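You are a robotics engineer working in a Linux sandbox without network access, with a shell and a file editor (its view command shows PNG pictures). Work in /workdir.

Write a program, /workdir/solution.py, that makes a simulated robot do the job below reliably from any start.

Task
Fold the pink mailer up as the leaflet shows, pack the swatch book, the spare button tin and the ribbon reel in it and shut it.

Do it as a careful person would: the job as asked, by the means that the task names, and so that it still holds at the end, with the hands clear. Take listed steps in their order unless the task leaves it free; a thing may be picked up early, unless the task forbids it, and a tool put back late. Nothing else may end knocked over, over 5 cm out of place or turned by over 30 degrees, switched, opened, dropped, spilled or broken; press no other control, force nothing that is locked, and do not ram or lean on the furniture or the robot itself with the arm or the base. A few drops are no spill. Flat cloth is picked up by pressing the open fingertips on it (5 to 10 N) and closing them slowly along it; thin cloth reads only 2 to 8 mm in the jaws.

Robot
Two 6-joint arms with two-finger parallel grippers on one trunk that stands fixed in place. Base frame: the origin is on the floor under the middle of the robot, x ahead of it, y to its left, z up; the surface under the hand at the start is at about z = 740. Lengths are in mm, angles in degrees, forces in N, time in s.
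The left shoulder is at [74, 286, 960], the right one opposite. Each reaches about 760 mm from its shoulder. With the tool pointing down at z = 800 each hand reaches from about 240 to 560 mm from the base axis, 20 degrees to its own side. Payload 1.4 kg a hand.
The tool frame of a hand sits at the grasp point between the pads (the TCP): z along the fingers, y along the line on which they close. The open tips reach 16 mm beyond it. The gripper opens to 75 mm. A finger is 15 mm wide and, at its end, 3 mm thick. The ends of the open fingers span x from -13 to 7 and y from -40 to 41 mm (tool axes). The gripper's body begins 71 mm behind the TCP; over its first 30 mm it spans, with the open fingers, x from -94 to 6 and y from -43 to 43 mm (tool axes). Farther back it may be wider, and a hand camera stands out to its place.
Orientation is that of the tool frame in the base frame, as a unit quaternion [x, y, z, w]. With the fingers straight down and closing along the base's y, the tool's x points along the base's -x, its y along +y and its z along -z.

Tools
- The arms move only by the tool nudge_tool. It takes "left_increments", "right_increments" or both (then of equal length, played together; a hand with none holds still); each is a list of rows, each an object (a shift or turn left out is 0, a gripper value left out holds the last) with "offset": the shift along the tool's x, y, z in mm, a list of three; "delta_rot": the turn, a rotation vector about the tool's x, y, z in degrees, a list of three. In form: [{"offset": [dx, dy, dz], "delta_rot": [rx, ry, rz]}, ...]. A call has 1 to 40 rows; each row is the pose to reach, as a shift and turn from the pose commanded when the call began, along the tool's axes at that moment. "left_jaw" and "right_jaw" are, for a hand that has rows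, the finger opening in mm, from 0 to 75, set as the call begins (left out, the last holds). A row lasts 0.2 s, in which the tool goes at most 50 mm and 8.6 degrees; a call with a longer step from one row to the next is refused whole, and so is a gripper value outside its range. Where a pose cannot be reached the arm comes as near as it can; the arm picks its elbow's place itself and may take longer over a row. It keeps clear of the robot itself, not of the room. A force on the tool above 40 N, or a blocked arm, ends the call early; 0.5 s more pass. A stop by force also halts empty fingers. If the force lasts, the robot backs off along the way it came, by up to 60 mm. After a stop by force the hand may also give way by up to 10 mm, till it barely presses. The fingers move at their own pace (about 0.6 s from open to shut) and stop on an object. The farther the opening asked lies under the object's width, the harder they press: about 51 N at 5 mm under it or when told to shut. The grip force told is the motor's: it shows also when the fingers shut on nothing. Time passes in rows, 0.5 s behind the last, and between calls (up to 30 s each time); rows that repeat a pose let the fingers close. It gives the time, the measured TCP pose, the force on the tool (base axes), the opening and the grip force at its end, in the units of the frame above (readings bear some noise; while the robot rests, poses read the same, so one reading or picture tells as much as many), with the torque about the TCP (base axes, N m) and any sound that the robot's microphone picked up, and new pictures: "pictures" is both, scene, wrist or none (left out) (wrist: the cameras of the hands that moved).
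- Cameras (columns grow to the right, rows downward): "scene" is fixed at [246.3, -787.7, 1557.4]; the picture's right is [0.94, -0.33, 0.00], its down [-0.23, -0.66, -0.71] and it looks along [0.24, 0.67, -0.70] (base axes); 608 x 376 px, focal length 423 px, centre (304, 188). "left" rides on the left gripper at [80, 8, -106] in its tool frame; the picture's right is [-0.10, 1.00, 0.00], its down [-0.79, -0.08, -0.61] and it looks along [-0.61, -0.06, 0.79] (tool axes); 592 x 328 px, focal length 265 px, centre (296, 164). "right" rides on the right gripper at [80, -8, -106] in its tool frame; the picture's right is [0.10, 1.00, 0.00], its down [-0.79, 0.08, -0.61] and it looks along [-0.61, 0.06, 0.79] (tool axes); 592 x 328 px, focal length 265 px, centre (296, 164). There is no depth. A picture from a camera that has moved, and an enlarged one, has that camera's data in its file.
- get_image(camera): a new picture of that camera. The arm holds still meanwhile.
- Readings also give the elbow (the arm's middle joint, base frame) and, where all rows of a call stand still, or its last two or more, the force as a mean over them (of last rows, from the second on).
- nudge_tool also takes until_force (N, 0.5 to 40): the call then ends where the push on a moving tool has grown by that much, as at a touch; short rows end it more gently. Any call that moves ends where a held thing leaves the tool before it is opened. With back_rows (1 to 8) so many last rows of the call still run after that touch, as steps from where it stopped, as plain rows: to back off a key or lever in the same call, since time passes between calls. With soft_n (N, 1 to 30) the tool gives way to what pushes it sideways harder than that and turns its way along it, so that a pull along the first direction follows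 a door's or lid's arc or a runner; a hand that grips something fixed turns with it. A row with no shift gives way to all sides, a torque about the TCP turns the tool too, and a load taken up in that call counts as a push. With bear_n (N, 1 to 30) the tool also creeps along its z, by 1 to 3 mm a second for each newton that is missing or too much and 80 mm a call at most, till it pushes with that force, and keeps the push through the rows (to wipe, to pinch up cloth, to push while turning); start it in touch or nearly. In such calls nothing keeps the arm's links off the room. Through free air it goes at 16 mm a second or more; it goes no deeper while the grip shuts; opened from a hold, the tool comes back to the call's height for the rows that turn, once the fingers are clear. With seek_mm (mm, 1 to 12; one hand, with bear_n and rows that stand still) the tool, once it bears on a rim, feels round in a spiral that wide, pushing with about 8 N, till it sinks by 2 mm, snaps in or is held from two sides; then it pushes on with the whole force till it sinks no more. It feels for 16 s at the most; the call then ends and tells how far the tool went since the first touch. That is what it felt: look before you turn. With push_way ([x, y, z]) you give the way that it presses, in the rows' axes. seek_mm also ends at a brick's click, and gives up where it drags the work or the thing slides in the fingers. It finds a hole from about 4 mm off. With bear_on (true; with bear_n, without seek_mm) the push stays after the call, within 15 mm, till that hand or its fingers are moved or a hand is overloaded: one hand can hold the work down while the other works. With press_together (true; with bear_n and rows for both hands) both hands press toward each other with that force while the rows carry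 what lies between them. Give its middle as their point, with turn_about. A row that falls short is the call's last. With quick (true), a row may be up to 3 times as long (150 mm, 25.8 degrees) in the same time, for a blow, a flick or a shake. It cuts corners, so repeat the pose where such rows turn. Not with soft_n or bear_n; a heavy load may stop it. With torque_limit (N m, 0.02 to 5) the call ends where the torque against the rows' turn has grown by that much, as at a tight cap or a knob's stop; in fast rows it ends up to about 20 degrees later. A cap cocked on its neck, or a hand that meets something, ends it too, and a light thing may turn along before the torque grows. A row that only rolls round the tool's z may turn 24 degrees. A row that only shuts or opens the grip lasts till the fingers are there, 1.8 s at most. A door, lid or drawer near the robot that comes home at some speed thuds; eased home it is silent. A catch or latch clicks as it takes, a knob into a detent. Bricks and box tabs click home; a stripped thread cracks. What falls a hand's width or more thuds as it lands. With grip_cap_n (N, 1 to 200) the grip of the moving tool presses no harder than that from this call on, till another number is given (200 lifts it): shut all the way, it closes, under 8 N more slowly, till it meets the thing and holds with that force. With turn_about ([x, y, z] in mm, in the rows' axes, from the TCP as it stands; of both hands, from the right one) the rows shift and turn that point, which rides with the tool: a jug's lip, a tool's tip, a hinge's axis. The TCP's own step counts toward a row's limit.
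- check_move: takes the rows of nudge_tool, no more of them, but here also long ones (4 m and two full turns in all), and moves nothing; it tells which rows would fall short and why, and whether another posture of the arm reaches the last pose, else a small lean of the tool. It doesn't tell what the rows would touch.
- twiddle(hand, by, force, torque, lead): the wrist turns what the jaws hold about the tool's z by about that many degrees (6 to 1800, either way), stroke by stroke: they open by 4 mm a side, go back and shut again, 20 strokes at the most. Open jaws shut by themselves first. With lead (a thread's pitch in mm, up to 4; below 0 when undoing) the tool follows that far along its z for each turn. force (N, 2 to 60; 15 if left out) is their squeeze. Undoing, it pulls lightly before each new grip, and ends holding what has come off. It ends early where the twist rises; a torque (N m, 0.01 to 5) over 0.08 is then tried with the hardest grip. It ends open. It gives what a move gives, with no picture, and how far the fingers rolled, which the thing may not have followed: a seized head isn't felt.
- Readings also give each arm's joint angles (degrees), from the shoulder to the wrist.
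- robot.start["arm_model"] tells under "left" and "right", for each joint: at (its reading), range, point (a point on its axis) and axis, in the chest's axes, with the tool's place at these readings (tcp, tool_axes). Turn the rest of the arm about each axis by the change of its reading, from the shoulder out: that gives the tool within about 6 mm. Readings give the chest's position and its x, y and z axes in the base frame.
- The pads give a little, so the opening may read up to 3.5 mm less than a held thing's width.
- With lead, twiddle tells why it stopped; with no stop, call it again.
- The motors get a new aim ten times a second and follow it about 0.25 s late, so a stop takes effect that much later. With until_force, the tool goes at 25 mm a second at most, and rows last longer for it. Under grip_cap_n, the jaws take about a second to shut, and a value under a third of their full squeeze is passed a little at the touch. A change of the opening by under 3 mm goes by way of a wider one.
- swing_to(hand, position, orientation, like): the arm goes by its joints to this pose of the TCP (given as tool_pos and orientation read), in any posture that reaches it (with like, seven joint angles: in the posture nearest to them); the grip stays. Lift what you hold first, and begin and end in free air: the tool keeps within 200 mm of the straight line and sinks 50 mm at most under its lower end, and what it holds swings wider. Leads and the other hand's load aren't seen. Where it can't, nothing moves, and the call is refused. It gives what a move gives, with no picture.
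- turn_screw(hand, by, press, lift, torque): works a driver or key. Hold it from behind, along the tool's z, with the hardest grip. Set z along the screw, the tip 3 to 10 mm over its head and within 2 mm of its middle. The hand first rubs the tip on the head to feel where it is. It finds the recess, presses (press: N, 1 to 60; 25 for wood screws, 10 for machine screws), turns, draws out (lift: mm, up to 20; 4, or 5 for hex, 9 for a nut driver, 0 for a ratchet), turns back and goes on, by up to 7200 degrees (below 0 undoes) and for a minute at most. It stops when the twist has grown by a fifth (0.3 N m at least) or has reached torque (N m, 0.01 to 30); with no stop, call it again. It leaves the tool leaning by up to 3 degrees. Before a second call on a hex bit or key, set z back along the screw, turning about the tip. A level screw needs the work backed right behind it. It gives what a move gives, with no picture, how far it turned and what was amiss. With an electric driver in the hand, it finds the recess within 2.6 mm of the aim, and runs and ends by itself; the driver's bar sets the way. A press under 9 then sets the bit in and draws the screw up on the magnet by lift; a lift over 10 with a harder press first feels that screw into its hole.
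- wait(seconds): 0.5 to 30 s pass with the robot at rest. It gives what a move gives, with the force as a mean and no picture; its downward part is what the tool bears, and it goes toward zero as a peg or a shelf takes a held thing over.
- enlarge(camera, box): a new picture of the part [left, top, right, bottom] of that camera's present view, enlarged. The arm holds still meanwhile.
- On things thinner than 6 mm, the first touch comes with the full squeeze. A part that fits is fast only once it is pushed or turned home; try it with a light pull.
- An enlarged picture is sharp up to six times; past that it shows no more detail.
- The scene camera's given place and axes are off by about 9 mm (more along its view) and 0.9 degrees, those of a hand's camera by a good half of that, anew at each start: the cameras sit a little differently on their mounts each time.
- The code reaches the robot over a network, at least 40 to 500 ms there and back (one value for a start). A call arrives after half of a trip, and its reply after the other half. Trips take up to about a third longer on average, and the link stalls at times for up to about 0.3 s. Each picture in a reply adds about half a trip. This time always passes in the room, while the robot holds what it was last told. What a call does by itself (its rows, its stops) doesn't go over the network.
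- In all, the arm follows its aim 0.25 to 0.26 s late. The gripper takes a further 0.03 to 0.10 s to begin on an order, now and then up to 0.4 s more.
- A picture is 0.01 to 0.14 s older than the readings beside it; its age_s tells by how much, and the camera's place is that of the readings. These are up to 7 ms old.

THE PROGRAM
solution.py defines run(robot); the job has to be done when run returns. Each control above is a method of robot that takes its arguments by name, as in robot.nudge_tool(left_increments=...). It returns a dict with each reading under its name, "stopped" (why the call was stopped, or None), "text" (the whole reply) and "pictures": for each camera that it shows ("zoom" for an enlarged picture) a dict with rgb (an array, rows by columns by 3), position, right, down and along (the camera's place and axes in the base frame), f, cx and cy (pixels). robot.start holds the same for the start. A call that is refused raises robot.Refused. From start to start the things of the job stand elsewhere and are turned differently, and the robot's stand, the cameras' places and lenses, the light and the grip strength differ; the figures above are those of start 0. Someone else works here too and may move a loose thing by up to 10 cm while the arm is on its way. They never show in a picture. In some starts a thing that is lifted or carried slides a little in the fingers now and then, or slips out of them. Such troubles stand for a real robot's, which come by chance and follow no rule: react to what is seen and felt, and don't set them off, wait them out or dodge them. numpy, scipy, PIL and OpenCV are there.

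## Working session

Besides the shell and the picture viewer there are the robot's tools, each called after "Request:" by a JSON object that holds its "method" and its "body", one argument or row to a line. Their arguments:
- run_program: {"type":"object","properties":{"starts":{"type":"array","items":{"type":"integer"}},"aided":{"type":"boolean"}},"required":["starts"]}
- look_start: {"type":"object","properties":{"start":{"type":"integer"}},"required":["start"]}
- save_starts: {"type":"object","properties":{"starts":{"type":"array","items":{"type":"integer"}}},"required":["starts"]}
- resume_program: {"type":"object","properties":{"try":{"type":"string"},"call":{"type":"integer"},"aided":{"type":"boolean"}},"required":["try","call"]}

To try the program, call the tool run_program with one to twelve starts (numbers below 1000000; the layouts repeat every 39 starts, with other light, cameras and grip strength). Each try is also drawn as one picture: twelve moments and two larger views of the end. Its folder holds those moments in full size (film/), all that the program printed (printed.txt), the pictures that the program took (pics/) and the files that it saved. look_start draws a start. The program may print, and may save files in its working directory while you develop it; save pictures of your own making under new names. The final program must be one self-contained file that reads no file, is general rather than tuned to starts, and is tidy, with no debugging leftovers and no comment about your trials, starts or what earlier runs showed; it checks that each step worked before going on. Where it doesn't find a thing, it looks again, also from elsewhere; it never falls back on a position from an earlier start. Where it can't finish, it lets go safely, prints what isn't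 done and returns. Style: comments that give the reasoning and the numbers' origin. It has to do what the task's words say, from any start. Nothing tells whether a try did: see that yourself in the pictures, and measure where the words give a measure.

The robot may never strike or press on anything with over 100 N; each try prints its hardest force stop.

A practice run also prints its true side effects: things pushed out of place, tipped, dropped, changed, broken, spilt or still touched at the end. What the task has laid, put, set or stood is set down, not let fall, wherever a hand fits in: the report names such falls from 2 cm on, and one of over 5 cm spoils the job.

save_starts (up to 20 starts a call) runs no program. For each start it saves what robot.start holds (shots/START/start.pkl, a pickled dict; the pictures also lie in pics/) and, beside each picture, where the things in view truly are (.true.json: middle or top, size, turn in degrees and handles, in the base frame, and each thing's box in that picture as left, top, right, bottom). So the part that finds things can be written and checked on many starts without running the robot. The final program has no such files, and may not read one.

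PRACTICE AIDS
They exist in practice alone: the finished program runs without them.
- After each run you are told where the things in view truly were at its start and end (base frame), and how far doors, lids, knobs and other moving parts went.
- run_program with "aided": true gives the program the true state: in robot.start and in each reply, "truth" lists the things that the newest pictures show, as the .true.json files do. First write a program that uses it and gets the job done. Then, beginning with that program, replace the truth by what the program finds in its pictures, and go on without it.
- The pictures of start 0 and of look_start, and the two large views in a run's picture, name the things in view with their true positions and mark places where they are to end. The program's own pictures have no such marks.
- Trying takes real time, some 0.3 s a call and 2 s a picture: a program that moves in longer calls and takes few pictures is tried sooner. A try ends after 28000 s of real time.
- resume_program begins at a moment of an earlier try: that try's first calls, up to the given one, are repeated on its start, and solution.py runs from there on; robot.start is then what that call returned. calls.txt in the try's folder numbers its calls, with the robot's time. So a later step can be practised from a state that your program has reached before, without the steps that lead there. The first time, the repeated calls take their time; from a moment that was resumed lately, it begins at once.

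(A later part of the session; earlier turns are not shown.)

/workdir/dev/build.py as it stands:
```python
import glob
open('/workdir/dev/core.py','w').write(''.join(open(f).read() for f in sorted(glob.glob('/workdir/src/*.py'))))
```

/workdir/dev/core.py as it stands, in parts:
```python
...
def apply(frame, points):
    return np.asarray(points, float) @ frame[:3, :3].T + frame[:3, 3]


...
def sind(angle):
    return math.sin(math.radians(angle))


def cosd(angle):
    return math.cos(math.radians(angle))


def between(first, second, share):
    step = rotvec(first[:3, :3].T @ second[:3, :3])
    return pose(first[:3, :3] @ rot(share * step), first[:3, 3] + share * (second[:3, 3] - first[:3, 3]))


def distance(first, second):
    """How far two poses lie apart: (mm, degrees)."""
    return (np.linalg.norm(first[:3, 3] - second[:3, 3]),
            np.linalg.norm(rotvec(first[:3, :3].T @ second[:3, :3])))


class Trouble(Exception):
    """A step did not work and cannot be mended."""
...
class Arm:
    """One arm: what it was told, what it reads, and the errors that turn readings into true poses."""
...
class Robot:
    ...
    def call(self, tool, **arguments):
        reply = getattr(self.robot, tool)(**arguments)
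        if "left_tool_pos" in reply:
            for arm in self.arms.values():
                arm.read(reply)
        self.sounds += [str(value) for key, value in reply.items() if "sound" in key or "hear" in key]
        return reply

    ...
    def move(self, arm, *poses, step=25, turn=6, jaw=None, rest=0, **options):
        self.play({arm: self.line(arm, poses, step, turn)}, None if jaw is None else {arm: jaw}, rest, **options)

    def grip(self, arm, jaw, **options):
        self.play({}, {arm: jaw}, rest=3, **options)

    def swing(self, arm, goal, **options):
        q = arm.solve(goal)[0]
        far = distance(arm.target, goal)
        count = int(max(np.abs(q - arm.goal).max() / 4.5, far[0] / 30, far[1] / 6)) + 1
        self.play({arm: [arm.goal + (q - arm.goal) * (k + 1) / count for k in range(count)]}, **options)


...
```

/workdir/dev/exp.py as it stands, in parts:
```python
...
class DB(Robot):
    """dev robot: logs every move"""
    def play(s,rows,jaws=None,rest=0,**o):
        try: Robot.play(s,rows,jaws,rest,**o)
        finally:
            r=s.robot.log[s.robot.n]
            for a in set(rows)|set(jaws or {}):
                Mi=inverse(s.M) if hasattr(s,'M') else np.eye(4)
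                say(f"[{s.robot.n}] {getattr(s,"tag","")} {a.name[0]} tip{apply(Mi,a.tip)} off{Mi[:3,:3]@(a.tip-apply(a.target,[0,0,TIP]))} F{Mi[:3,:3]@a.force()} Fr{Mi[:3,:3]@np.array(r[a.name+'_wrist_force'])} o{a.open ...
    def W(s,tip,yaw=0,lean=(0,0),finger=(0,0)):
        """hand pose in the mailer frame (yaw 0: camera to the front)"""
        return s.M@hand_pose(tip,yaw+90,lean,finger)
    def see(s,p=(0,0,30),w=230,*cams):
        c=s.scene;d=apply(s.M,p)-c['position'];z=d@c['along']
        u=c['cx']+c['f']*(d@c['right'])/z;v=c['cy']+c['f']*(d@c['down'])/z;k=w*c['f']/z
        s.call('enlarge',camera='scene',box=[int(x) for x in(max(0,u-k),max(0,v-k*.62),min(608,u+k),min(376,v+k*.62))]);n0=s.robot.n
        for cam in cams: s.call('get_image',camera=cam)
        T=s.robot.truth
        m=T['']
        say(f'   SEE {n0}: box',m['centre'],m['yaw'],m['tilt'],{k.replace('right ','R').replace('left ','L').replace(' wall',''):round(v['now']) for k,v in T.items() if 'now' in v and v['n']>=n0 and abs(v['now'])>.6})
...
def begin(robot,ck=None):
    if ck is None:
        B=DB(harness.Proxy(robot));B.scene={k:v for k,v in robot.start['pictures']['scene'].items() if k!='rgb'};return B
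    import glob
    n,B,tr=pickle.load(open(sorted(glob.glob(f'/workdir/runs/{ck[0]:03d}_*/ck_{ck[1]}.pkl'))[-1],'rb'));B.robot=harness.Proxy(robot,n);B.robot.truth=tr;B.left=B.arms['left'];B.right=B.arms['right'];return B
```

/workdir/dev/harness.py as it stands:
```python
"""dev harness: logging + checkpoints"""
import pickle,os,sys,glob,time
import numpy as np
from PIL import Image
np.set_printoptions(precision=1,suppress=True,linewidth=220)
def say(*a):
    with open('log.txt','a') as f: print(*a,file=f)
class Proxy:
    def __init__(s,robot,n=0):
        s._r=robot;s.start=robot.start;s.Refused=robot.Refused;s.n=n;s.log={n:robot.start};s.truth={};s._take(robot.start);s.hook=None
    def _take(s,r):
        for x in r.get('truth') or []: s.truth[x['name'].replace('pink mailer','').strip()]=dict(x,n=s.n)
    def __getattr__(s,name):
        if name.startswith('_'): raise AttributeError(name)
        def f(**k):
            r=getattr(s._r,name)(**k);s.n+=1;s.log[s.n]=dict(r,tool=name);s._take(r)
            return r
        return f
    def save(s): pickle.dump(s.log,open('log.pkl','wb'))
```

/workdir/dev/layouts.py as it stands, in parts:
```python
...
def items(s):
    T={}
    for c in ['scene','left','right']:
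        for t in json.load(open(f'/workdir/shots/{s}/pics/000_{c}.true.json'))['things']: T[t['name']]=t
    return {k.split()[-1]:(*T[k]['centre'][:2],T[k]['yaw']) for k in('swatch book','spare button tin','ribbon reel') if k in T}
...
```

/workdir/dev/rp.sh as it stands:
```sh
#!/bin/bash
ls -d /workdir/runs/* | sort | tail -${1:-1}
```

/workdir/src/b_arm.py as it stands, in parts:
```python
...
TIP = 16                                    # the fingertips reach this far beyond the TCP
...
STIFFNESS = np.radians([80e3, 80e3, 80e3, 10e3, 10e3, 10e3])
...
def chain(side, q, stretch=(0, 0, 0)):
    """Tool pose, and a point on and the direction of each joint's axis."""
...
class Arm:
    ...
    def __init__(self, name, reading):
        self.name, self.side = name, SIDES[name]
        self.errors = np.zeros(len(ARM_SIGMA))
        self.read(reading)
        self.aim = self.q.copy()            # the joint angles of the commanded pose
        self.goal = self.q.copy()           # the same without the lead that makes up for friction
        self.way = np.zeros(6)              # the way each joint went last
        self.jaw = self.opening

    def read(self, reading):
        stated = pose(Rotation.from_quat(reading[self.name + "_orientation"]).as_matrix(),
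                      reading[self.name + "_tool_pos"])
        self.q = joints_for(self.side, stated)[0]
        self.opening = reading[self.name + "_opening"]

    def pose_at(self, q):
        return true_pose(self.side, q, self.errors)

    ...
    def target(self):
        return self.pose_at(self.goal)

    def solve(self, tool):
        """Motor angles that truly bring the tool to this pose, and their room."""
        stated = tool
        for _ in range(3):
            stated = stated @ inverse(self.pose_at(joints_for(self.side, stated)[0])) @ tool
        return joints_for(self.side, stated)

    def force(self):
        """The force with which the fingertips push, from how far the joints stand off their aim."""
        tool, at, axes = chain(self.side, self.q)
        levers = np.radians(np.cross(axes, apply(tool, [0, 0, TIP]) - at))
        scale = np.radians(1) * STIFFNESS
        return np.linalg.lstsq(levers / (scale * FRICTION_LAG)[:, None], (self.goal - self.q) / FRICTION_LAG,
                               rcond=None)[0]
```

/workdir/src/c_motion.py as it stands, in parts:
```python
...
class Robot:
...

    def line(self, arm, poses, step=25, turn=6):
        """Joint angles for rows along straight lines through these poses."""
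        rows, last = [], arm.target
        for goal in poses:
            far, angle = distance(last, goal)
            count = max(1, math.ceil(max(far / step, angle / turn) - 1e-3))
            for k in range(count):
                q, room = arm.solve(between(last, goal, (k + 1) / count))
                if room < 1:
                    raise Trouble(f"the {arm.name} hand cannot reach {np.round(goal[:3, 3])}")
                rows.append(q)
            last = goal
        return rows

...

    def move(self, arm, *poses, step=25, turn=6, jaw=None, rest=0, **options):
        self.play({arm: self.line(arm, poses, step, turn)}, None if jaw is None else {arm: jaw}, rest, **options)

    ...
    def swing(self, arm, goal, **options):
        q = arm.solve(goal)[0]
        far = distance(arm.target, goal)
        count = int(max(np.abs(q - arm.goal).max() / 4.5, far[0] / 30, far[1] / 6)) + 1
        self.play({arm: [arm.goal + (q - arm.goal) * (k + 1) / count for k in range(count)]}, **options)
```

```bash
cd /workdir; cut -c1-170 runs/011_start15/log.txt | head -50; python3 dev/show.py -c 2 -s .8 15 71 73
```

```text
[61]  l tip[-398.3   52.2  193.7] off[ 0.6 -1.8 -1.7] F[-0.1  0.1  1.2] Fr[-0.4  0.8  0. ] o0.0 
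[62]  r tip[ 434.9 -121.3  193.8] off[0.2 0.3 1.5] F[-0.2  0.2 -1. ] Fr[-0.9 -0.  -0.1] o30.1 
[63]  l tip[-41.2   1.3  79.5] off[-1.2  1.3 -0.5] F[-0.3 -0.2  0.9] Fr[-0.1  0.7  1.3] o0.0 
[64]  l tip[-41.6   2.1   5. ] off[-1.6  2.1  0. ] F[-0.  -0.3  0. ] Fr[ 0.4 -0.2  0.6] o0.0 
[65]  l tip[-40.7   0.9   1.4] off[-0.7  0.9 21.4] F[  4.5   0.4 -10.5] Fr[-5.3 -1.5 14. ] o0.0 
CKPT hold 65
[66]  r tip[260.8   1.3  81.4] off[2.8 1.3 1.4] F[-0.5 -0.1 -0.4] Fr[-0.6 -1.   0.8] o30.1 
[67] lean15 r tip[239.1  -1.2  21.8] off[ 0.6 -1.2 -2.1] F[0.2 0.  0.7] Fr[0.  0.5 0.6] o30.1 
[68] lean15 r tip[239.1  -0.7   3.6] off[ 0.6 -0.7  2.7] F[-0.1  0.1 -0.9] Fr[ 1.2 -0.1  3.2] o30.1 
[69] lean15 r tip[226.8  -0.7   3.3] off[13.3 -0.7  2.4] F[-2.9  0.2 -3.6] Fr[3.7 1.4 2.3] o30.1 
[70] lean15 r tip[226.8  -1.6   3.4] off[13.2 -1.6 -3.5] F[-2.4  0.2 -0.1] Fr[ 2.3 -0.5  0.2] o30.4 
[71] lean15 r tip[226.7  -1.3   4.8] off[13.2 -1.3 -5.1] F[-2.3  0.3  0.4] Fr[ 3.3  0.  -0.2] o30.4 
[72] lean15 r tip[226.6  -1.6   8.1] off[13.1 -1.6 -4.8] F[-2.3  0.3  0.4] Fr[ 2.6 -0.6 -0.9] o30.4 
   SEE 73: box [359.0, 21.0, 741.0] -78.0 0 {'Router': 2}
[74] lean15 r tip[226.9  -1.3  10.5] off[13.4 -1.3 -5.4] F[-2.3  0.3  0.6] Fr[ 3.3  0.  -0.8] o30.4 
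[75] lean15 r tip[226.5  -1.4  13.6] off[13.  -1.4 -5.3] F[-2.2  0.3  0.8] Fr[ 1.6 -1.  -0.7] o30.4 
   SEE 76: box [359.0, 21.0, 741.0] -78.0 0 {'Router': 3, 'Rwall top': 1, 'Rinner': 1}
[77] lean15 r tip[226.4  -1.3  16.7] off[12.9 -1.3 -5.1] F[-2.2  0.3  0.7] Fr[ 2.8 -0.3  0. ] o30.1 
[78] lean15 r tip[225.9  -1.5  22.6] off[12.4 -1.5 -5.3] F[-2.1  0.2  1.2] Fr[ 1.3  0.1 -1.1] o30.1 
   SEE 79: box [359.0, 21.0, 741.0] -78.0 0 {'Router': 5, 'Rwall top': 3, 'Rinner': 2}
[80] lean15 r tip[254.    0.6  27.3] off[ 3.5  0.6 -0.6] F[-1.   0.1  0.6] Fr[-1.2 -1.7  0.2] o30.1 
[81] lean35 r tip[240.6   0.3  29.5] off[-0.1  0.3  0.9] F[-0.3  0.1 -0.2] Fr[-1.6 -2.2  0.8] o30.1 
[82] lean35 r tip[240.   -2.6   9.3] off[-0.7 -2.6  3.7] F[-0.6  0.5 -1.1] Fr[ 0.1 -0.1  2.5] o29.7 
[83] lean35 r tip[226.    2.    8.9] off[10.3  2.   3.3] F[-3.5 -0.1 -3.8] Fr[4.8 1.6 3.3] o30.1 
[84] lean35 r tip[223.3   0.5   9.3] off[ 7.6  0.5 -2.3] F[-1.8 -0.5 -0.9] Fr[ 2.5 -1.  -0.1] o30.1 
[85] lean35 r tip[222.1   0.2   9.6] off[ 6.4  0.2 -5. ] F[-1.1 -0.4  0.1] Fr[ 2.  -0.4 -0.4] o30.1 
[86] lean35 r tip[221.9  -0.4  11.7] off[ 6.2 -0.4 -5.9] F[-1.  -0.   0.4] Fr[ 1.6  0.9 -0.3] o30.1 
   SEE 87: box [359.0, 20.0, 741.0] -78.0 0 {'Router': 4, 'Rwall top': 2, 'Rinner': 2}
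[88] lean35 r tip[221.6  -0.3  14.8] off[ 5.9 -0.3 -5.8] F[-0.9 -0.2  0.4] Fr[ 1.5  0.4 -0.4] o30.1 
[89] lean35 r tip[221.4  -0.7  18. ] off[ 5.7 -0.7 -5.6] F[-0.9  0.   0.3] Fr[ 1.2  0.2 -1. ] o30.1 
   SEE 90: box [359.0, 20.0, 741.0] -78.0 0 {'Router': 6, 'Rwall top': 3, 'Rinner': 2}
[91] lean35 r tip[220.9   0.3  21.8] off[ 5.2  0.3 -4.8] F[-0.7  0.1  0.4] Fr[ 0.4  0.  -0.1] o30.1 
[92] lean35 r tip[220.8   0.1  27.4] off[ 5.1  0.1 -5.2] F[-0.6  0.   0.6] Fr[ 1.1 -0.  -1.6] o30.1 
   SEE 93: box [359.0, 20.0, 741.0] -78.0 0 {'Router': 8, 'Rwall top': 4, 'Rinner': 3}
[94] lean35 r tip[251.6  -0.6  33. ] off[-1.1 -0.6  0.4] F[0.  0.  0.3] Fr[-1.5 -1.7  0.7] o30.1 
[95] lean55 r tip[244.6   0.1  32.3] off[ 0.2  0.1 -0. ] F[-0.2 -0.   0.3] Fr[-0.8 -1.9  0.9] o30.1 
[96] lean55 r tip[244.4   1.   14.3] off[0. 1. 5.] F[-0.7  0.3 -0.9] Fr[-0.3 -0.8  2.8] o29.7 
[97] lean55 r tip[232.6   2.4  13.6] off[13.2  2.4  4.3] F[-5.9 -0.2 -4. ] Fr[6.3 0.1 3. ] o30.1 
[98] lean55 r tip[232.4   2.2  14. ] off[13.   2.2 -1.3] F[-5.2 -0.5 -2.8] Fr[6.2 2.2 1.7] o30.1 
[99] lean55 r tip[232.5   2.2  14. ] off[13.1  2.2 -4.2] F[-4.8 -0.8 -2. ] Fr[6.  2.3 0.3] o30.1 
[100] lean55 r tip[232.2   2.3  15.5] off[12.8  2.3 -5.8] F[-4.5 -0.9 -1.5] Fr[ 5.5  1.1 -0.6] o30.4 
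   SEE 101: box [359.0, 20.0, 741.0] -78.0 0 {'Rinner': 1}
[102] lean55 r tip[232.2   2.2  16.1] off[12.8  2.2 -8.2] F[-4.3 -1.2 -1. ] Fr[ 5.3  0.8 -1. ] o30.4 
[103] lean55 r tip[232.2   2.1  19.5] off[12.8  2.1 -7.8] F[-4.2 -1.1 -0.9] Fr[ 5.5  1.8 -0.3] o30.4 
   SEE 104: box [359.0, 20.0, 741.0] -78.0 0 {'Router': 2, 'Rwall top': 1, 'Rinner': 1}
[105] lean55 r tip[232.3   2.   21.6] off[12.9  2.  -8.6] F[-4.1 -1.  -0.8] Fr[ 5.1  2.1 -0.6] o30.4 
[106] lean55 r tip[231.5   2.1  28.3] off[12.1  2.1 -8. ] F[-3.8 -1.  -0.6] Fr[5.3 0.5 0.8] o30.1 
   SEE 107: box [359.0, 20.0, 741.0] -78.0 0 {'Router': 3, 'Rwall top': 3, 'Rinner': 3}
[108] lean55 r tip[255.4   0.5  36.9] off[-1.   0.5  0.6] F[ 0.  -0.3  0.4] Fr[-0.3  0.1 -0.2] o30.1 
['71 zoom', '73 zoom']
```

View /workdir/dev/a.png

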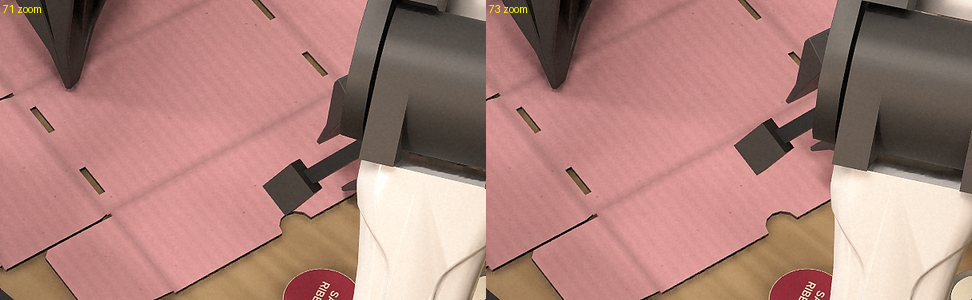

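```bash
cd /workdir; cat > solution.py <<'E'
import sys
sys.path.insert(0,'/workdir/dev')
from exp import *
def run(robot):
    B=begin(robot,(15,'cal'))
    try: go(B)
    finally: B.robot.save()
def go(B):
    L,R=B.left,B.right;W=B.W
    B.grip(L,0);B.grip(R,30)
    B.swing(L,W((40,45,80),-60,(0,35)))
    B.move(L,W((40,45,5),-60,(0,35)));B.move(L,W((40,45,-28),-60,(0,35)),step=8)
    lean=30
    P=lambda r,z,l=lean:W((45,-56.5-r,z),-90,(0,-l),(0,-15))
    def tipfor(th):
        d=90-lean
        if th<d: return 73*cosd(th)+1.4*sind(th)-12*cosd(d),73*sind(th)-1.4*cosd(th)-12*sind(d)
        return 61*cosd(th)+1.4*sind(th),61*sind(th)-1.4*cosd(th)
    B.swing(R,P(82,100))
    B.move(R,P(82,20));B.move(R,P(82,-3),step=6)
    B.move(R,P(52,-3),step=3)
    for z in(2,6,10,14,18):
        B.move(R,P(52,z),step=2);B.see((0,-60,30),150)
    if B.robot.truth['front wall']['now']<3: return
    B.move(R,*[P(*tipfor(t)) for t in(25,35,45)],step=4);B.see((0,-60,30),150)
    B.grip(R,60)
    P=lambda r,z,l=lean:W((45,-56.5-r,z),-90,(0,-l),(0,-30))
    cur=45
    for top in(45,70,90,110,125,140):
        B.tag=f'to{top}'
        B.move(R,*[P(*tipfor(t)) for t in np.arange(cur,top+1,5)],step=6);B.see((0,-60,30),150)
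        cur=max(15,top-85)
        B.move(R,*[P(*tipfor(t)) for t in np.arange(top,cur-1,-5)],step=6);B.see((0,-60,30),150)
        if top==110: B.call('wait',seconds=20);B.see((0,-60,30),150)
E
```

```text
(no output)
```

Request:
{"method": "resume_program", "body": {
  "try": "runs/015_start16",
  "call": 60,
  "aided": true
}}

```text
start 16: the program ran to its end; ended at 168 s after 19 calls; force stops 0; side effects: mailer is still touched; mailer front is still touched; picture: runs/016_start16/film.png
truly, at the start (base frame, mm): pink mailer middle [399.0, 109.0, 741.0], turned -14.0 degrees; swatch book middle [300.0, 452.0, 748.0], turned 52.0 degrees; pink mailer inside top [400.0, 113.0, 743.0], turned -14.0 degrees; spare button tin middle [408.0, -145.0, 748.0], turned -2.0 degrees; ribbon reel middle [335.0, -71.0, 748.0], turned -163.0 degrees; pink mailer left front ear middle [264.0, 49.0, 741.0], turned to -0.0 degrees (shut 90.0, open 0.0); pink mailer front wall middle [376.0, 19.0, 741.0], turned to 0.0 degrees (shut 90.0, open 0.0); pink mailer left back ear middle [309.0, 226.0, 741.0], turned to 0.0 degrees (shut 90.0, open 0.0); pink mailer left lid wing middle [338.0, 314.0, 741.0], turned to 0.0 degrees (shut 90.0, open 0.0); pink mailer left outer wall middle [273.0, 141.0, 741.0], turned to -0.0 degrees (shut 90.0, open 0.0); pink mailer left wall top middle [234.0, 151.0, 741.0], turned to 0.0 degrees (shut 90.0, open 0.0); pink mailer back wall middle [421.0, 200.0, 741.0], turned to -0.0 degrees (shut 90.0, open 0.0); pink mailer left inner wall middle [196.0, 161.0, 741.0], turned to 0.0 degrees (shut 90.0, open 0.0); pink mailer lid middle [444.0, 288.0, 741.0], turned to -0.0 degrees (shut 90.0, open 0.0); pink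 mailer right front ear middle [488.0, -8.0, 741.0], turned to -0.0 degrees (shut 90.0, open 0.0); pink mailer tuck flap middle [465.0, 373.0, 741.0], turned to -0.0 degrees (shut 90.0, open 0.0)
truly, at the end (base frame, mm): pink mailer middle [401.0, 103.0, 741.0], turned -14.0 degrees; swatch book middle [300.0, 452.0, 748.0], turned 52.0 degrees; pink mailer inside top [402.0, 107.0, 743.0], turned -14.0 degrees; spare button tin middle [408.0, -145.0, 748.0], turned -2.0 degrees; ribbon reel middle [335.0, -71.0, 748.0], turned -163.0 degrees; pink mailer front wall middle [378.0, 13.0, 742.0], turned to -0.0 degrees (shut 90.0, open 0.0); pink mailer back wall middle [424.0, 193.0, 741.0], turned to 0.0 degrees (shut 90.0, open 0.0); pink mailer right back ear middle [535.0, 163.0, 742.0], turned to 0.0 degrees (shut 90.0, open 0.0); pink mailer right front ear middle [490.0, -14.0, 742.0], turned to 0.0 degrees (shut 90.0, open 0.0); pink mailer right outer wall middle [527.0, 71.0, 742.0], turned to 0.0 degrees (shut 90.0, open 0.0); pink mailer lid middle [447.0, 282.0, 742.0], turned to -0.0 degrees (shut 90.0, open 0.0); pink mailer right wall top middle [566.0, 61.0, 742.0], turned to -0.0 degrees (shut 90.0, open 0.0); pink mailer right lid wing middle [552.0, 254.0, 742.0], turned to 0.0 degrees (shut 90.0, open 0.0); pink mailer left front ear middle [267.0, 43.0, 742.0], turned to -0.0 degrees (shut 90.0, open 0.0); pink mailer left back ear middle [312.0, 220.0, 742.0], turned to 0.1 degrees (shut 90.0, open 0.0); pink mailer right inner wall middle [604.0, 51.0, 742.0], turned to -0.0 degrees (shut 90.0, open 0.0)
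truly, parts that move: pink mailer left front ear turns from 90 (shut) to 0 (open) degrees: -0 at the start, -0 to -0 on the way, -0 at the end; pink mailer front wall turns from 90 (shut) to 0 (open) degrees: 0 at the start, 0 to 0 on the way, -0 at the end; pink mailer left back ear turns from 90 (shut) to 0 (open) degrees: 0 at the start, 0 to 0.1 on the way, 0.1 at the end; pink mailer left lid wing turns from 90 (shut) to 0 (open) degrees: 0 at the start, 0 to 0 on the way, 0 at the end; pink mailer left outer wall turns from 90 (shut) to 0 (open) degrees: -0 at the start, -0 to -0 on the way, 0 at the end; pink mailer left wall top turns from 90 (shut) to 0 (open) degrees: 0 at the start, 0 to 0 on the way, 0 at the end; pink mailer back wall turns from 90 (shut) to 0 (open) degrees: -0 at the start, -0 to -0 on the way, 0 at the end; pink mailer left inner wall turns from 90 (shut) to 0 (open) degrees: 0 at the start, 0 to 0 on the way, 0 at the end
```

```bash
cd /workdir; cat $(dev/rp.sh)/log.txt | tail -n +5| cut -c1-200
```

```text
[65]  l tip[43.7 40.7  3.7] off[ 3.7 -4.3 31.7] F[ 1.5 -1.8 -7.3] Fr[-0.1  3.   9.1] o0.0 
[66]  r tip[  46.6 -126.7  107.2] off[ 1.6 -1.2 -0.4] F[0.1 0.2 0.1] Fr[0.6 1.  0.7] o30.0 
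[67]  r tip[  45.9 -126.9   27. ] off[ 0.9 -1.4 -0.5] F[0.2 0.2 0.4] Fr[ 0.9 -0.2 -0.2] o30.0 
[68]  r tip[  45.5 -127.2    7.9] off[ 0.5 -1.7  3.4] F[ 0.4  1.2 -0.8] Fr[-0.1 -1.4  5.5] o30.0 
[69]  r tip[  46.3 -118.2    7.2] off[  1.3 -22.7   2.7] F[-0.1  8.6 -6.2] Fr[-1.5 -8.9  7.7] o30.4 
[70]  r tip[  46.6 -118.3    8. ] off[  1.6 -22.8  -1.5] F[-0.3  7.8 -5.2] Fr[ 0.8 -6.4  3.6] o30.4 
   SEE 71: box [401.0, 103.0, 742.0] -14.0 0 {}
[72]  r tip[  46.5 -118.2    8.4] off[  1.5 -22.7  -5.1] F[-0.4  6.8 -4. ] Fr[-0.4 -6.   3. ] o30.4 
   SEE 73: box [401.0, 103.0, 742.0] -14.0 0 {}
[74]  r tip[  46.4 -118.2    8.6] off[  1.4 -22.7  -8.9] F[-0.6  5.9 -3. ] Fr[ 0.4 -5.6  1. ] o30.4 
   SEE 75: box [401.0, 103.0, 741.0] -14.0 0 {}
[76]  r tip[  44.7 -118.3    9. ] off[ -0.3 -22.8 -12.5] F[-0.5  5.  -1.6] Fr[ 0.7 -4.5  0.7] o30.4 
   SEE 77: box [401.0, 103.0, 741.0] -14.0 0 {}
[78]  r tip[  42.1 -118.2    9.5] off[ -2.9 -22.7 -16. ] F[-0.2  4.  -0.1] Fr[ 0.5 -4.  -1. ] o30.3 
   SEE 79: box [401.0, 103.0, 741.0] -14.0 0 {}
```

```bash
cd /workdir; python3 - <<'E'
s=open('src/b_arm.py').read()
s=s.replace('''    def force(self):''','''    def give(self, q, force):
        """By how many degrees the soft joints give when the fingertips push with this force."""
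        tool, at, axes = chain(self.side, q)
        return np.cross(axes, apply(tool, [0, 0, TIP]) - at) @ force / STIFFNESS

    def force(self):''')
s=s.replace('''        self.way = np.zeros(6)              # the way each joint went last
''','''        self.way = np.zeros(6)              # the way each joint went last
        self.push = np.zeros(3)             # the force with which the fingertips are meant to push
''')
s=s.replace('''        return self.pose_at(self.goal)
''','''        return self.pose_at(self.goal - self.give(self.goal - self.give(self.goal, self.push), self.push))
''')
open('src/b_arm.py','w').write(s)
s=open('src/c_motion.py').read()
a=s.index('    def line(');b=s.index('    def play(')
s=s[:a]+'''    def line(self, arm, poses, step=25, turn=6, push=(0, 0, 0)):
        """Joint angles for rows along straight lines through these poses, while the push grows to `push`."""
        rows, last, push = [], arm.target, np.asarray(push, float)
        for goal in poses:
            far, angle = distance(last, goal)
            count = max(1, math.ceil(max(far / step, angle / turn, np.linalg.norm(push - arm.push) / 1.5) - 1e-3))
            for share in np.arange(1, count + 1) / count:
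                q, room = arm.solve(between(last, goal, share))
                if room < 1:
                    raise Trouble(f"the {arm.name} hand cannot reach {np.round(goal[:3, 3])}")
                rows.append(q + arm.give(q, arm.push + share * (push - arm.push)))
            last, arm.push = goal, push
        return rows

'''+s[b:]
s=s.replace("jaw=None, rest=0, **options):\n        self.play({arm: self.line(arm, poses, step, turn)}","jaw=None, rest=0, push=(0, 0, 0), **options):\n        self.play({arm: self.line(arm, poses, step, turn, push)}")
open('src/c_motion.py','w').write(s)
s=open('dev/exp.py').read()
s=s.replace("B.right=B.arms['right'];return B","B.right=B.arms['right']\n    for a in B.arms.values(): a.push=getattr(a,'push',np.zeros(3))\n    return B")
s=s.replace("    def see(","    def F(s,*f): return s.M[:3,:3]@np.array(f,float)\n    def see(")
open('dev/exp.py','w').write(s)
E
python3 dev/build.py
cat > solution.py <<'E'
import sys
sys.path.insert(0,'/workdir/dev')
from exp import *
def run(robot):
    B=begin(robot,(15,'cal'))
    try: go(B)
    finally: B.robot.save()
def go(B):
    L,R=B.left,B.right;W=B.W;F=B.F
    B.grip(L,0);B.grip(R,30)
    B.swing(L,W((40,45,80),-60,(0,25)))
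    B.move(L,W((40,45,8),-60,(0,25)));B.move(L,W((40,45,2),-60,(0,25)),step=8,push=F(0,0,-14))
    lean=30
    P=lambda r,z,l=lean:W((45,-56.5-r,z),-90,(0,-l),(0,-15))
    def tipfor(th):
        d=90-lean
        if th<d: return 73*cosd(th)+1.4*sind(th)-12*cosd(d),73*sind(th)-1.4*cosd(th)-12*sind(d)
        return 61*cosd(th)+1.4*sind(th),61*sind(th)-1.4*cosd(th)
    B.swing(R,P(82,100))
    B.move(R,P(82,20));B.move(R,P(82,0),step=6,push=F(0,0,-2))
    B.move(R,P(70,0),step=3,push=F(0,4,-1.5))
    for z in(0,1,2,3,4):
        B.move(R,P(70,0),step=2,push=F(0,4,z));B.see((0,-60,30),150)
        if B.robot.truth['front wall']['now']>4: break
    else: return
    B.move(R,*[P(*tipfor(t)) for t in(25,35,45)],step=4);B.see((0,-60,30),150)
    B.grip(R,60)
    P=lambda r,z,l=lean:W((45,-56.5-r,z),-90,(0,-l),(0,-30))
    cur=45
    for top in(45,70,90,110,125,140):
        B.tag=f'to{top}'
        B.move(R,*[P(*tipfor(t)) for t in np.arange(cur,top+1,5)],step=6);B.see((0,-60,30),150)
        cur=max(15,top-85)
        B.move(R,*[P(*tipfor(t)) for t in np.arange(top,cur-1,-5)],step=6);B.see((0,-60,30),150)
        if top==110: B.call('wait',seconds=20);B.see((0,-60,30),150)
E
```

```text
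(no output)
```

Request:
{"method": "resume_program", "body": {
  "try": "runs/015_start16",
  "call": 60,
  "aided": true
}}

```text
start 16: the program crashed; ended at 160 s after 9 calls; force stops 1, the hardest at 40 N; side effects: none; picture: runs/017_start16/film.png
truly, at the start (base frame, mm): pink mailer middle [399.0, 109.0, 741.0], turned -14.0 degrees; swatch book middle [300.0, 452.0, 748.0], turned 52.0 degrees; pink mailer inside top [400.0, 113.0, 743.0], turned -14.0 degrees; spare button tin middle [408.0, -145.0, 748.0], turned -2.0 degrees; ribbon reel middle [335.0, -71.0, 748.0], turned -163.0 degrees; pink mailer left front ear middle [264.0, 49.0, 741.0], turned to -0.0 degrees (shut 90.0, open 0.0); pink mailer front wall middle [376.0, 19.0, 741.0], turned to 0.0 degrees (shut 90.0, open 0.0); pink mailer left back ear middle [309.0, 226.0, 741.0], turned to 0.0 degrees (shut 90.0, open 0.0); pink mailer left lid wing middle [338.0, 314.0, 741.0], turned to 0.0 degrees (shut 90.0, open 0.0); pink mailer left outer wall middle [273.0, 141.0, 741.0], turned to -0.0 degrees (shut 90.0, open 0.0); pink mailer left wall top middle [234.0, 151.0, 741.0], turned to 0.0 degrees (shut 90.0, open 0.0); pink mailer back wall middle [421.0, 200.0, 741.0], turned to -0.0 degrees (shut 90.0, open 0.0); pink mailer left inner wall middle [196.0, 161.0, 741.0], turned to 0.0 degrees (shut 90.0, open 0.0); pink mailer lid middle [444.0, 288.0, 741.0], turned to -0.0 degrees (shut 90.0, open 0.0); pink mailer right front ear middle [488.0, -8.0, 741.0], turned to -0.0 degrees (shut 90.0, open 0.0); pink mailer tuck flap middle [465.0, 373.0, 741.0], turned to -0.0 degrees (shut 90.0, open 0.0)
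truly, at the end (base frame, mm): pink mailer middle [399.0, 109.0, 742.0], turned -14.0 degrees; swatch book middle [300.0, 452.0, 748.0], turned 52.0 degrees; pink mailer inside top [399.0, 113.0, 743.0], turned -14.0 degrees; spare button tin middle [408.0, -145.0, 748.0], turned -2.0 degrees; ribbon reel middle [335.0, -71.0, 748.0], turned -163.0 degrees; pink mailer back wall middle [421.0, 199.0, 742.0], turned to 0.0 degrees (shut 90.0, open 0.0); pink mailer front wall middle [376.0, 19.0, 742.0], turned to -0.0 degrees (shut 90.0, open 0.0); pink mailer right front ear middle [488.0, -8.0, 742.0], turned to -0.0 degrees (shut 90.0, open 0.0); pink mailer right back ear middle [533.0, 170.0, 742.0], turned to 0.0 degrees (shut 90.0, open 0.0); pink mailer right outer wall middle [525.0, 77.0, 742.0], turned to 0.0 degrees (shut 90.0, open 0.0); pink mailer lid middle [444.0, 288.0, 742.0], turned to -0.0 degrees (shut 90.0, open 0.0); pink mailer right wall top middle [563.0, 67.0, 742.0], turned to -0.0 degrees (shut 90.0, open 0.0); pink mailer right lid wing middle [550.0, 261.0, 742.0], turned to 0.0 degrees (shut 90.0, open 0.0); pink mailer left back ear middle [309.0, 226.0, 742.0], turned to 0.0 degrees (shut 90.0, open 0.0); pink mailer left front ear middle [264.0, 49.0, 742.0], turned to -0.0 degrees (shut 90.0, open 0.0); pink mailer left outer wall middle [273.0, 141.0, 742.0], turned to 0.0 degrees (shut 90.0, open 0.0)
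truly, parts that move: pink mailer left front ear turns from 90 (shut) to 0 (open) degrees: -0 at the start, -0 to -0 on the way, -0 at the end; pink mailer front wall turns from 90 (shut) to 0 (open) degrees: 0 at the start, 0 to 0 on the way, -0 at the end; pink mailer left back ear turns from 90 (shut) to 0 (open) degrees: 0 at the start, 0 to 0 on the way, 0 at the end; pink mailer left lid wing turns from 90 (shut) to 0 (open) degrees: 0 at the start, 0 to 0 on the way, 0 at the end; pink mailer left outer wall turns from 90 (shut) to 0 (open) degrees: -0 at the start, -0 to -0 on the way, 0 at the end; pink mailer left wall top turns from 90 (shut) to 0 (open) degrees: 0 at the start, 0 to 0 on the way, 0 at the end; pink mailer back wall turns from 90 (shut) to 0 (open) degrees: -0 at the start, -0 to -0 on the way, 0 at the end; pink mailer left inner wall turns from 90 (shut) to 0 (open) degrees: 0 at the start, 0 to 0 on the way, 0 at the end
Traceback (most recent call last):
  File "solution.py", line 6, in run
    try: go(B)
         ~~^^^
  File "solution.py", line 21, in go
    B.move(R,P(70,0),step=3,push=F(0,4,-1.5))
    ~~~~~~^^^^^^^^^^^^^^^^^^^^^^^^^^^^^^^^^^^
  File "/workdir/dev/core.py", line 282, in move
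    self.play({arm: self.line(arm, poses, step, turn, push)}, None if jaw is None else {arm: jaw}, rest, **options)
    ~~~~~~~~~^^^^^^^^^^^^^^^^^^^^^^^^^^^^^^^^^^^^^^^^^^^^^^^^^^^^^^^^^^^^^^^^^^^^^^^^^^^^^^^^^^^^^^^^^^^^^^^^^^^^^^
  File "/workdir/dev/exp.py", line 7, in play
    try: Robot.play(s,rows,jaws,rest,**o)
         ~~~~~~~~~~^^^^^^^^^^^^^^^^^^^^^^
  File "/workdir/dev/core.py", line 279, in play
    raise Trouble("a move ended early: " + str(reply["stopped"] or [k for k in reply if "hand" in k]))
core.Trouble: a move ended early: stopped in row 4 (right hand): the force on the tool passed its limit at 40 N (the readings are from after the stop); the commanded pose is now the measured one
```

```bash
cd /workdir; cat $(dev/rp.sh)/log.txt | tail -n +5| cut -c1-200
```

```text
[65]  l tip[37.  47.6  1.8] off[-1.5  1.5  0.7] F[  0.5   0.1 -12.5] Fr[-1.5  0.  16.8] o0.0 
[66]  r tip[  45.8 -126.8  106.3] off[ 0.8 -1.3 -1.3] F[ 0.1 -0.3  1.1] Fr[-0.9 -1.2  0.8] o30.0 
[67]  r tip[  45.5 -126.2   26.8] off[ 0.5 -0.7 -0.7] F[ 0.1 -0.6  1. ] Fr[-0.4 -0.2  0.9] o30.0 
[68]  r tip[  43.1 -131.5    7.7] off[-1.9 -6.   0.2] F[ 0.4  1.6 -2.3] Fr[ 0.3 -2.2  5.3] o29.8 
[69]  r tip[  44.6 -121.1    8.8] off[ 3.3 15.5  6. ] F[0. 0. 0.] Fr[ 1.8 -0.5  0.5] o30.0 stopped in row 4 (right hand): the force on the tool passed its limit at 40 N (the readings are from after th
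```

```bash
cd /workdir; python3 -c "
import pickle
L=pickle.load(open('runs/017_start16/log.pkl','rb'))
for i in (68,69): print([ (k,v) for k,v in L[i].items() if k.startswith('right') or k in('time_s',)])
print([k for k in L[69]])
"; ls runs/017_start16 runs/017_start16/film; tail -3 runs/017_start16/calls.txt | cut -c1-900
```

```text
[('time_s', 158.2), ('right_tool_pos', [401.5, -26.9, 772.0]), ('right_orientation', [0.141, 0.949, 0.28, 0.039]), ('right_wrist_force', [-0.2, -2.2, 5.3]), ('right_wrist_torque', [-0.16, -0.01, -0.06]), ('right_opening', 29.8), ('right_grasp_force', 0.1), ('right_joint angles', [25.9, 40.8, 0.0, 108.8, 6.9, 66.4, 47.8]), ('right_elbow', [233.1, -216.0, 1159.9]), ("right joints allow a turn about the tool's z of", [70.0, -170.0])]
[('time_s', 159.6), ('right_tool_pos', [405.8, -18.1, 773.9]), ('right_orientation', [0.139, 0.946, 0.288, 0.045]), ('right_wrist_force', [1.6, -0.9, 0.5]), ('right_wrist_torque', [0.0, -0.04, 0.0]), ('right_opening', 30.0), ('right_grasp_force', 0.0), ('right_joint angles', [26.6, 41.3, 0.0, 107.7, 6.0, 66.2, 48.6]), ('right_elbow', [234.0, -212.9, 1158.0]), ("right joints allow a turn about the tool's z of", [70.0, -170.0])]
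['stopped', 'text', 'time_s', 'left_tool_pos', 'left_orientation', 'left_wrist_force', 'left_wrist_torque', 'left_opening', 'left_grasp_force', 'left_joint angles', 'left_elbow', 'right_tool_pos', 'right_orientation', 'right_wrist_force', 'right_wrist_torque', 'right_opening', 'right_grasp_force', 'right_joint angles', 'right_elbow', "right joints allow a turn about the tool's z of", 'chest position', 'chest axes', 'stops so far', 'stopped in row 4 (right hand)', 'truth', 'pictures', 'tool']
runs/017_start16:
calls.txt
film
film.png
log.pkl
log.txt
printed.txt
solution.py

runs/017_start16/film:
00_136s.png
01_136s.png
02_145s.png
03_145s.png
04_145s.png
05_145s.png
06_155s.png
07_155s.png
08_155s.png
09_155s.png
10_160s.png
11_160s.png
67 156.7 s nudge_tool
68 158.2 s nudge_tool
69 159.6 s nudge_tool
```

View /workdir/runs/017_start16/film.png

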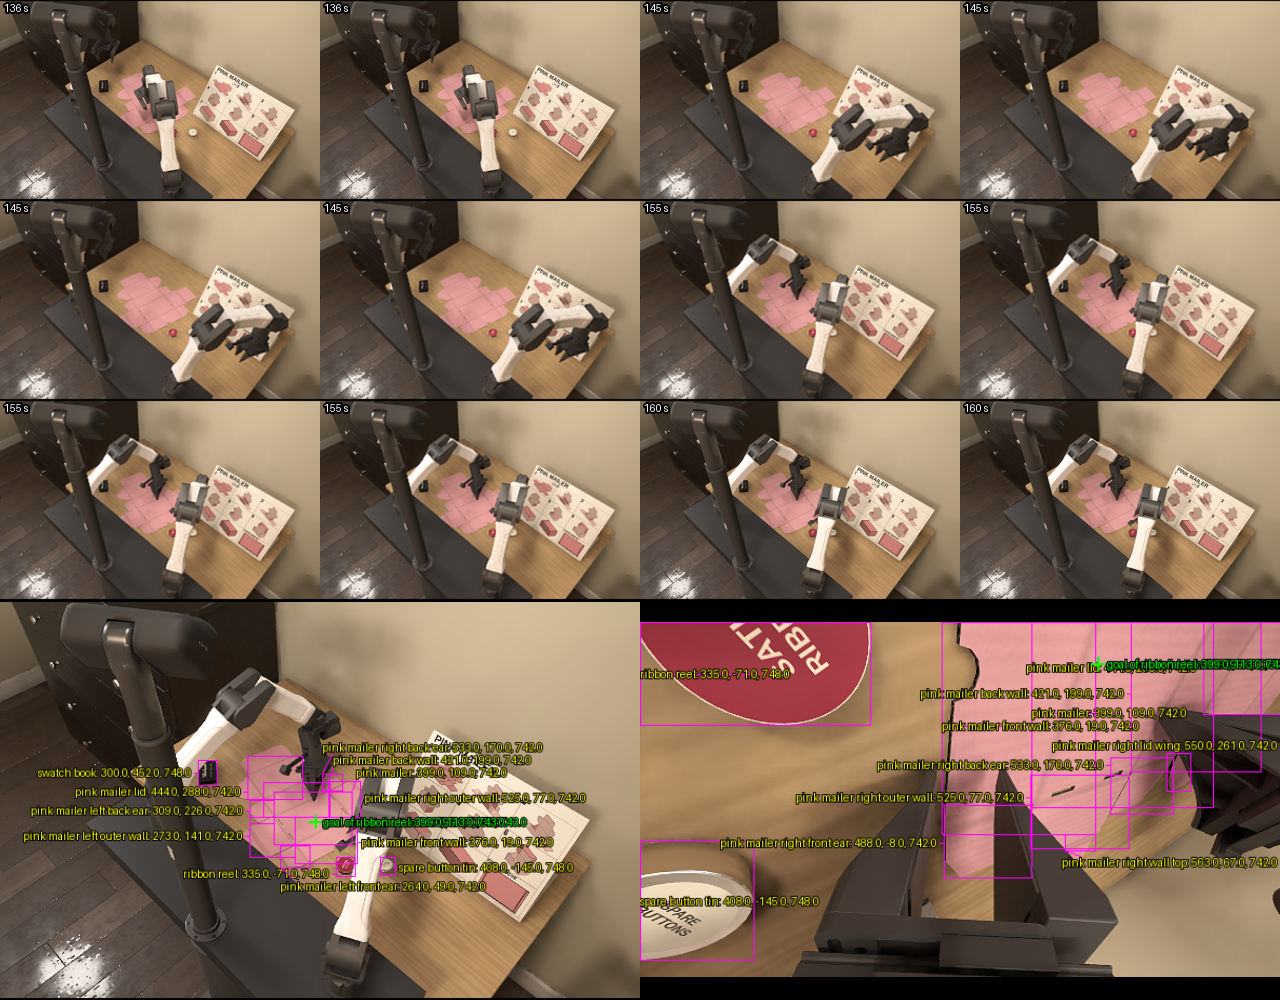

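```bash
cd /workdir; python3 - <<'E'
s=open('src/c_motion.py').read()
s=s.replace("            count = max(1, math.ceil(max(far / step, angle / turn, np.linalg.norm(push - arm.push) / 1.5) - 1e-3))\n",
"""            q = arm.solve(goal)[0]
            far += distance(chain(arm.side, q + arm.give(q, push - arm.push))[0], chain(arm.side, q)[0])[0]
            count = max(1, math.ceil(max(far / step, angle / turn) - 1e-3))
""")
open('src/c_motion.py','w').write(s)
E
python3 dev/build.py
```

```text
(no output)
```

Request:
{"method": "resume_program", "body": {
  "try": "runs/015_start16",
  "call": 60,
  "aided": true
}}

```text
start 16: the program ran to its end; ended at 170 s after 19 calls; force stops 0; side effects: mailer is still touched; picture: runs/018_start16/film.png
truly, at the start (base frame, mm): pink mailer middle [399.0, 109.0, 741.0], turned -14.0 degrees; swatch book middle [300.0, 452.0, 748.0], turned 52.0 degrees; pink mailer inside top [400.0, 113.0, 743.0], turned -14.0 degrees; spare button tin middle [408.0, -145.0, 748.0], turned -2.0 degrees; ribbon reel middle [335.0, -71.0, 748.0], turned -163.0 degrees; pink mailer left front ear middle [264.0, 49.0, 741.0], turned to -0.0 degrees (shut 90.0, open 0.0); pink mailer front wall middle [376.0, 19.0, 741.0], turned to 0.0 degrees (shut 90.0, open 0.0); pink mailer left back ear middle [309.0, 226.0, 741.0], turned to 0.0 degrees (shut 90.0, open 0.0); pink mailer left lid wing middle [338.0, 314.0, 741.0], turned to 0.0 degrees (shut 90.0, open 0.0); pink mailer left outer wall middle [273.0, 141.0, 741.0], turned to -0.0 degrees (shut 90.0, open 0.0); pink mailer left wall top middle [234.0, 151.0, 741.0], turned to 0.0 degrees (shut 90.0, open 0.0); pink mailer back wall middle [421.0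, 200.0, 741.0], turned to -0.0 degrees (shut 90.0, open 0.0); pink mailer left inner wall middle [196.0, 161.0, 741.0], turned to 0.0 degrees (shut 90.0, open 0.0); pink mailer lid middle [444.0, 288.0, 741.0], turned to -0.0 degrees (shut 90.0, open 0.0); pink mailer right front ear middle [488.0, -8.0, 741.0], turned to -0.0 degrees (shut 90.0, open 0.0); pink mailer tuck flap middle [465.0, 373.0, 741.0], turned to -0.0 degrees (shut 90.0, open 0.0)
truly, at the end (base frame, mm): pink mailer middle [399.0, 109.0, 742.0], turned -14.0 degrees; swatch book middle [300.0, 452.0, 748.0], turned 52.0 degrees; pink mailer inside top [400.0, 113.0, 743.0], turned -14.0 degrees; spare button tin middle [408.0, -145.0, 748.0], turned -2.0 degrees; ribbon reel middle [335.0, -71.0, 748.0], turned -163.0 degrees; pink mailer back wall middle [422.0, 200.0, 741.0], turned to 0.0 degrees (shut 90.0, open 0.0); pink mailer front wall middle [376.0, 20.0, 742.0], turned to -0.0 degrees (shut 90.0, open 0.0); pink mailer right front ear middle [488.0, -8.0, 742.0], turned to 0.0 degrees (shut 90.0, open 0.0); pink mailer right back ear middle [533.0, 170.0, 741.0], turned to 0.0 degrees (shut 90.0, open 0.0); pink mailer right outer wall middle [525.0, 78.0, 742.0], turned to 0.0 degrees (shut 90.0, open 0.0); pink mailer lid middle [444.0, 288.0, 742.0], turned to -0.0 degrees (shut 90.0, open 0.0); pink mailer right wall top middle [563.0, 68.0, 742.0], turned to -0.0 degrees (shut 90.0, open 0.0); pink mailer right lid wing middle [550.0, 261.0, 741.0], turned to 0.0 degrees (shut 90.0, open 0.0); pink mailer left back ear middle [309.0, 226.0, 742.0], turned to 0.0 degrees (shut 90.0, open 0.0); pink mailer left front ear middle [265.0, 49.0, 742.0], turned to -0.0 degrees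 (shut 90.0, open 0.0); pink mailer left outer wall middle [273.0, 141.0, 742.0], turned to 0.0 degrees (shut 90.0, open 0.0)
truly, parts that move: pink mailer left front ear turns from 90 (shut) to 0 (open) degrees: -0 at the start, -0 to -0 on the way, -0 at the end; pink mailer front wall turns from 90 (shut) to 0 (open) degrees: 0 at the start, 0 to 0 on the way, -0 at the end; pink mailer left back ear turns from 90 (shut) to 0 (open) degrees: 0 at the start, 0 to 0 on the way, 0 at the end; pink mailer left lid wing turns from 90 (shut) to 0 (open) degrees: 0 at the start, 0 to 0 on the way, 0 at the end; pink mailer left outer wall turns from 90 (shut) to 0 (open) degrees: -0 at the start, -0 to -0 on the way, 0 at the end; pink mailer left wall top turns from 90 (shut) to 0 (open) degrees: 0 at the start, 0 to 0 on the way, 0 at the end; pink mailer back wall turns from 90 (shut) to 0 (open) degrees: -0 at the start, -0 to -0 on the way, 0 at the end; pink mailer left inner wall turns from 90 (shut) to 0 (open) degrees: 0 at the start, 0 to 0 on the way, 0 at the end
```

```bash
cd /workdir; cat $(dev/rp.sh)/log.txt | tail -n +5| cut -c1-200
```

```text
[65]  l tip[38.  48.   1.7] off[-0.6  1.9  0.6] F[  0.4   0.  -12.5] Fr[-0.9  0.5 17.1] o0.0 
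[66]  r tip[  47.  -127.4  106. ] off[ 2.  -1.9 -1.5] F[-0.1  0.3 -0.3] Fr[-0.8  0.1  0.6] o30.0 
[67]  r tip[  45.8 -127.    26.9] off[ 0.8 -1.5 -0.6] F[0.  0.  0.1] Fr[-1.2  0.7  0.1] o30.0 
[68]  r tip[  41.4 -132.2    7.3] off[-3.6 -6.6 -0.2] F[ 0.3  0.8 -1.1] Fr[-1.3 -1.5  6.4] o29.8 
[69]  r tip[  46.7 -114.2    8.5] off[ 1.7 -0.8  1. ] F[ 0.1  4.4 -2.1] Fr[-0.9 -5.2  2. ] o30.4 
[70]  r tip[  46.9 -113.9    9.1] off[ 1.9 -0.5  1.6] F[ 0.2  4.7 -0.7] Fr[-0.1 -4.8 -0.5] o30.4 
   SEE 71: box [399.0, 109.0, 741.0] -14.0 0 {}
[72]  r tip[  47.1 -113.6    9.6] off[ 2.1 -0.2  2. ] F[0.1 4.5 0.5] Fr[-0.  -5.6 -0.6] o30.4 
   SEE 73: box [399.0, 109.0, 742.0] -14.0 0 {}
[74]  r tip[  47.4 -113.6   10.1] off[ 2.4 -0.2  2.5] F[0.1 4.7 1.3] Fr[-0.3 -5.6 -1.1] o30.4 
   SEE 75: box [399.0, 109.0, 742.0] -14.0 0 {}
[76]  r tip[  47.7 -113.4   10.7] off[2.6 0.  3.1] F[0.1 4.9 2. ] Fr[ 0.6 -5.4 -0.7] o30.4 
   SEE 77: box [399.0, 109.0, 742.0] -14.0 0 {}
[78]  r tip[  48.1 -113.1   11.9] off[2.9 0.2 4.3] F[0.1 5.  2.7] Fr[ 1.2 -5.  -2.5] o30.6 
   SEE 79: box [399.0, 109.0, 742.0] -14.0 0 {}
```

```bash
cd /workdir; cat > /tmp/t.py <<'E'
import sys,pickle;sys.path.insert(0,'/workdir/dev')
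from core import *
np.set_printoptions(precision=2,suppress=True,linewidth=200)
L=pickle.load(open('runs/018_start16/log.pkl','rb'))
for i in (67,68,69,70,72,74,76,78):
    a=Arm('right',L[i]);tool,at,ax=chain(-1,a.q)
    F=np.array(L[i]['right_wrist_force']);T=np.array(L[i]['right_wrist_torque'])
    print(i,a.q,np.cross(ax,tool[:3,3]-at)@F/1000+ax@T)
E
python3 /tmp/t.py; python3 dev/show.py -c 2 -s .8 18 71 79
```

```text
67 [ 25.94  38.19 108.08   9.06  65.82  47.91] [ 0.59  0.04  0.15  0.09 -0.2   0.05]
68 [ 26.11  40.48 109.26   6.7   66.71  47.82] [ 0.03 -2.16 -0.68  0.09 -0.52  0.12]
69 [ 27.22  42.26 106.16   6.14  66.09  49.31] [-1.07 -0.01  1.14  0.78  0.19 -0.14]
70 [ 27.22  42.18 105.96   6.41  66.09  49.32] [-1.22  0.86  1.4   0.74  0.44 -0.2 ]
72 [ 27.27  42.09 105.98   6.37  66.18  49.37] [-1.5   0.99  1.61  0.85  0.55 -0.21]
74 [ 27.24  42.03 105.94   6.46  66.2   49.45] [-1.34  1.28  1.85  0.96  0.56 -0.25]
76 [ 27.21  41.99 105.91   6.47  66.1   49.45] [-1.65  0.95  1.45  0.77  0.65 -0.24]
78 [ 27.18  41.81 105.92   6.48  66.08  49.47] [-1.82  1.46  1.49  0.61  0.71 -0.18]
['71 zoom', '79 zoom']
```

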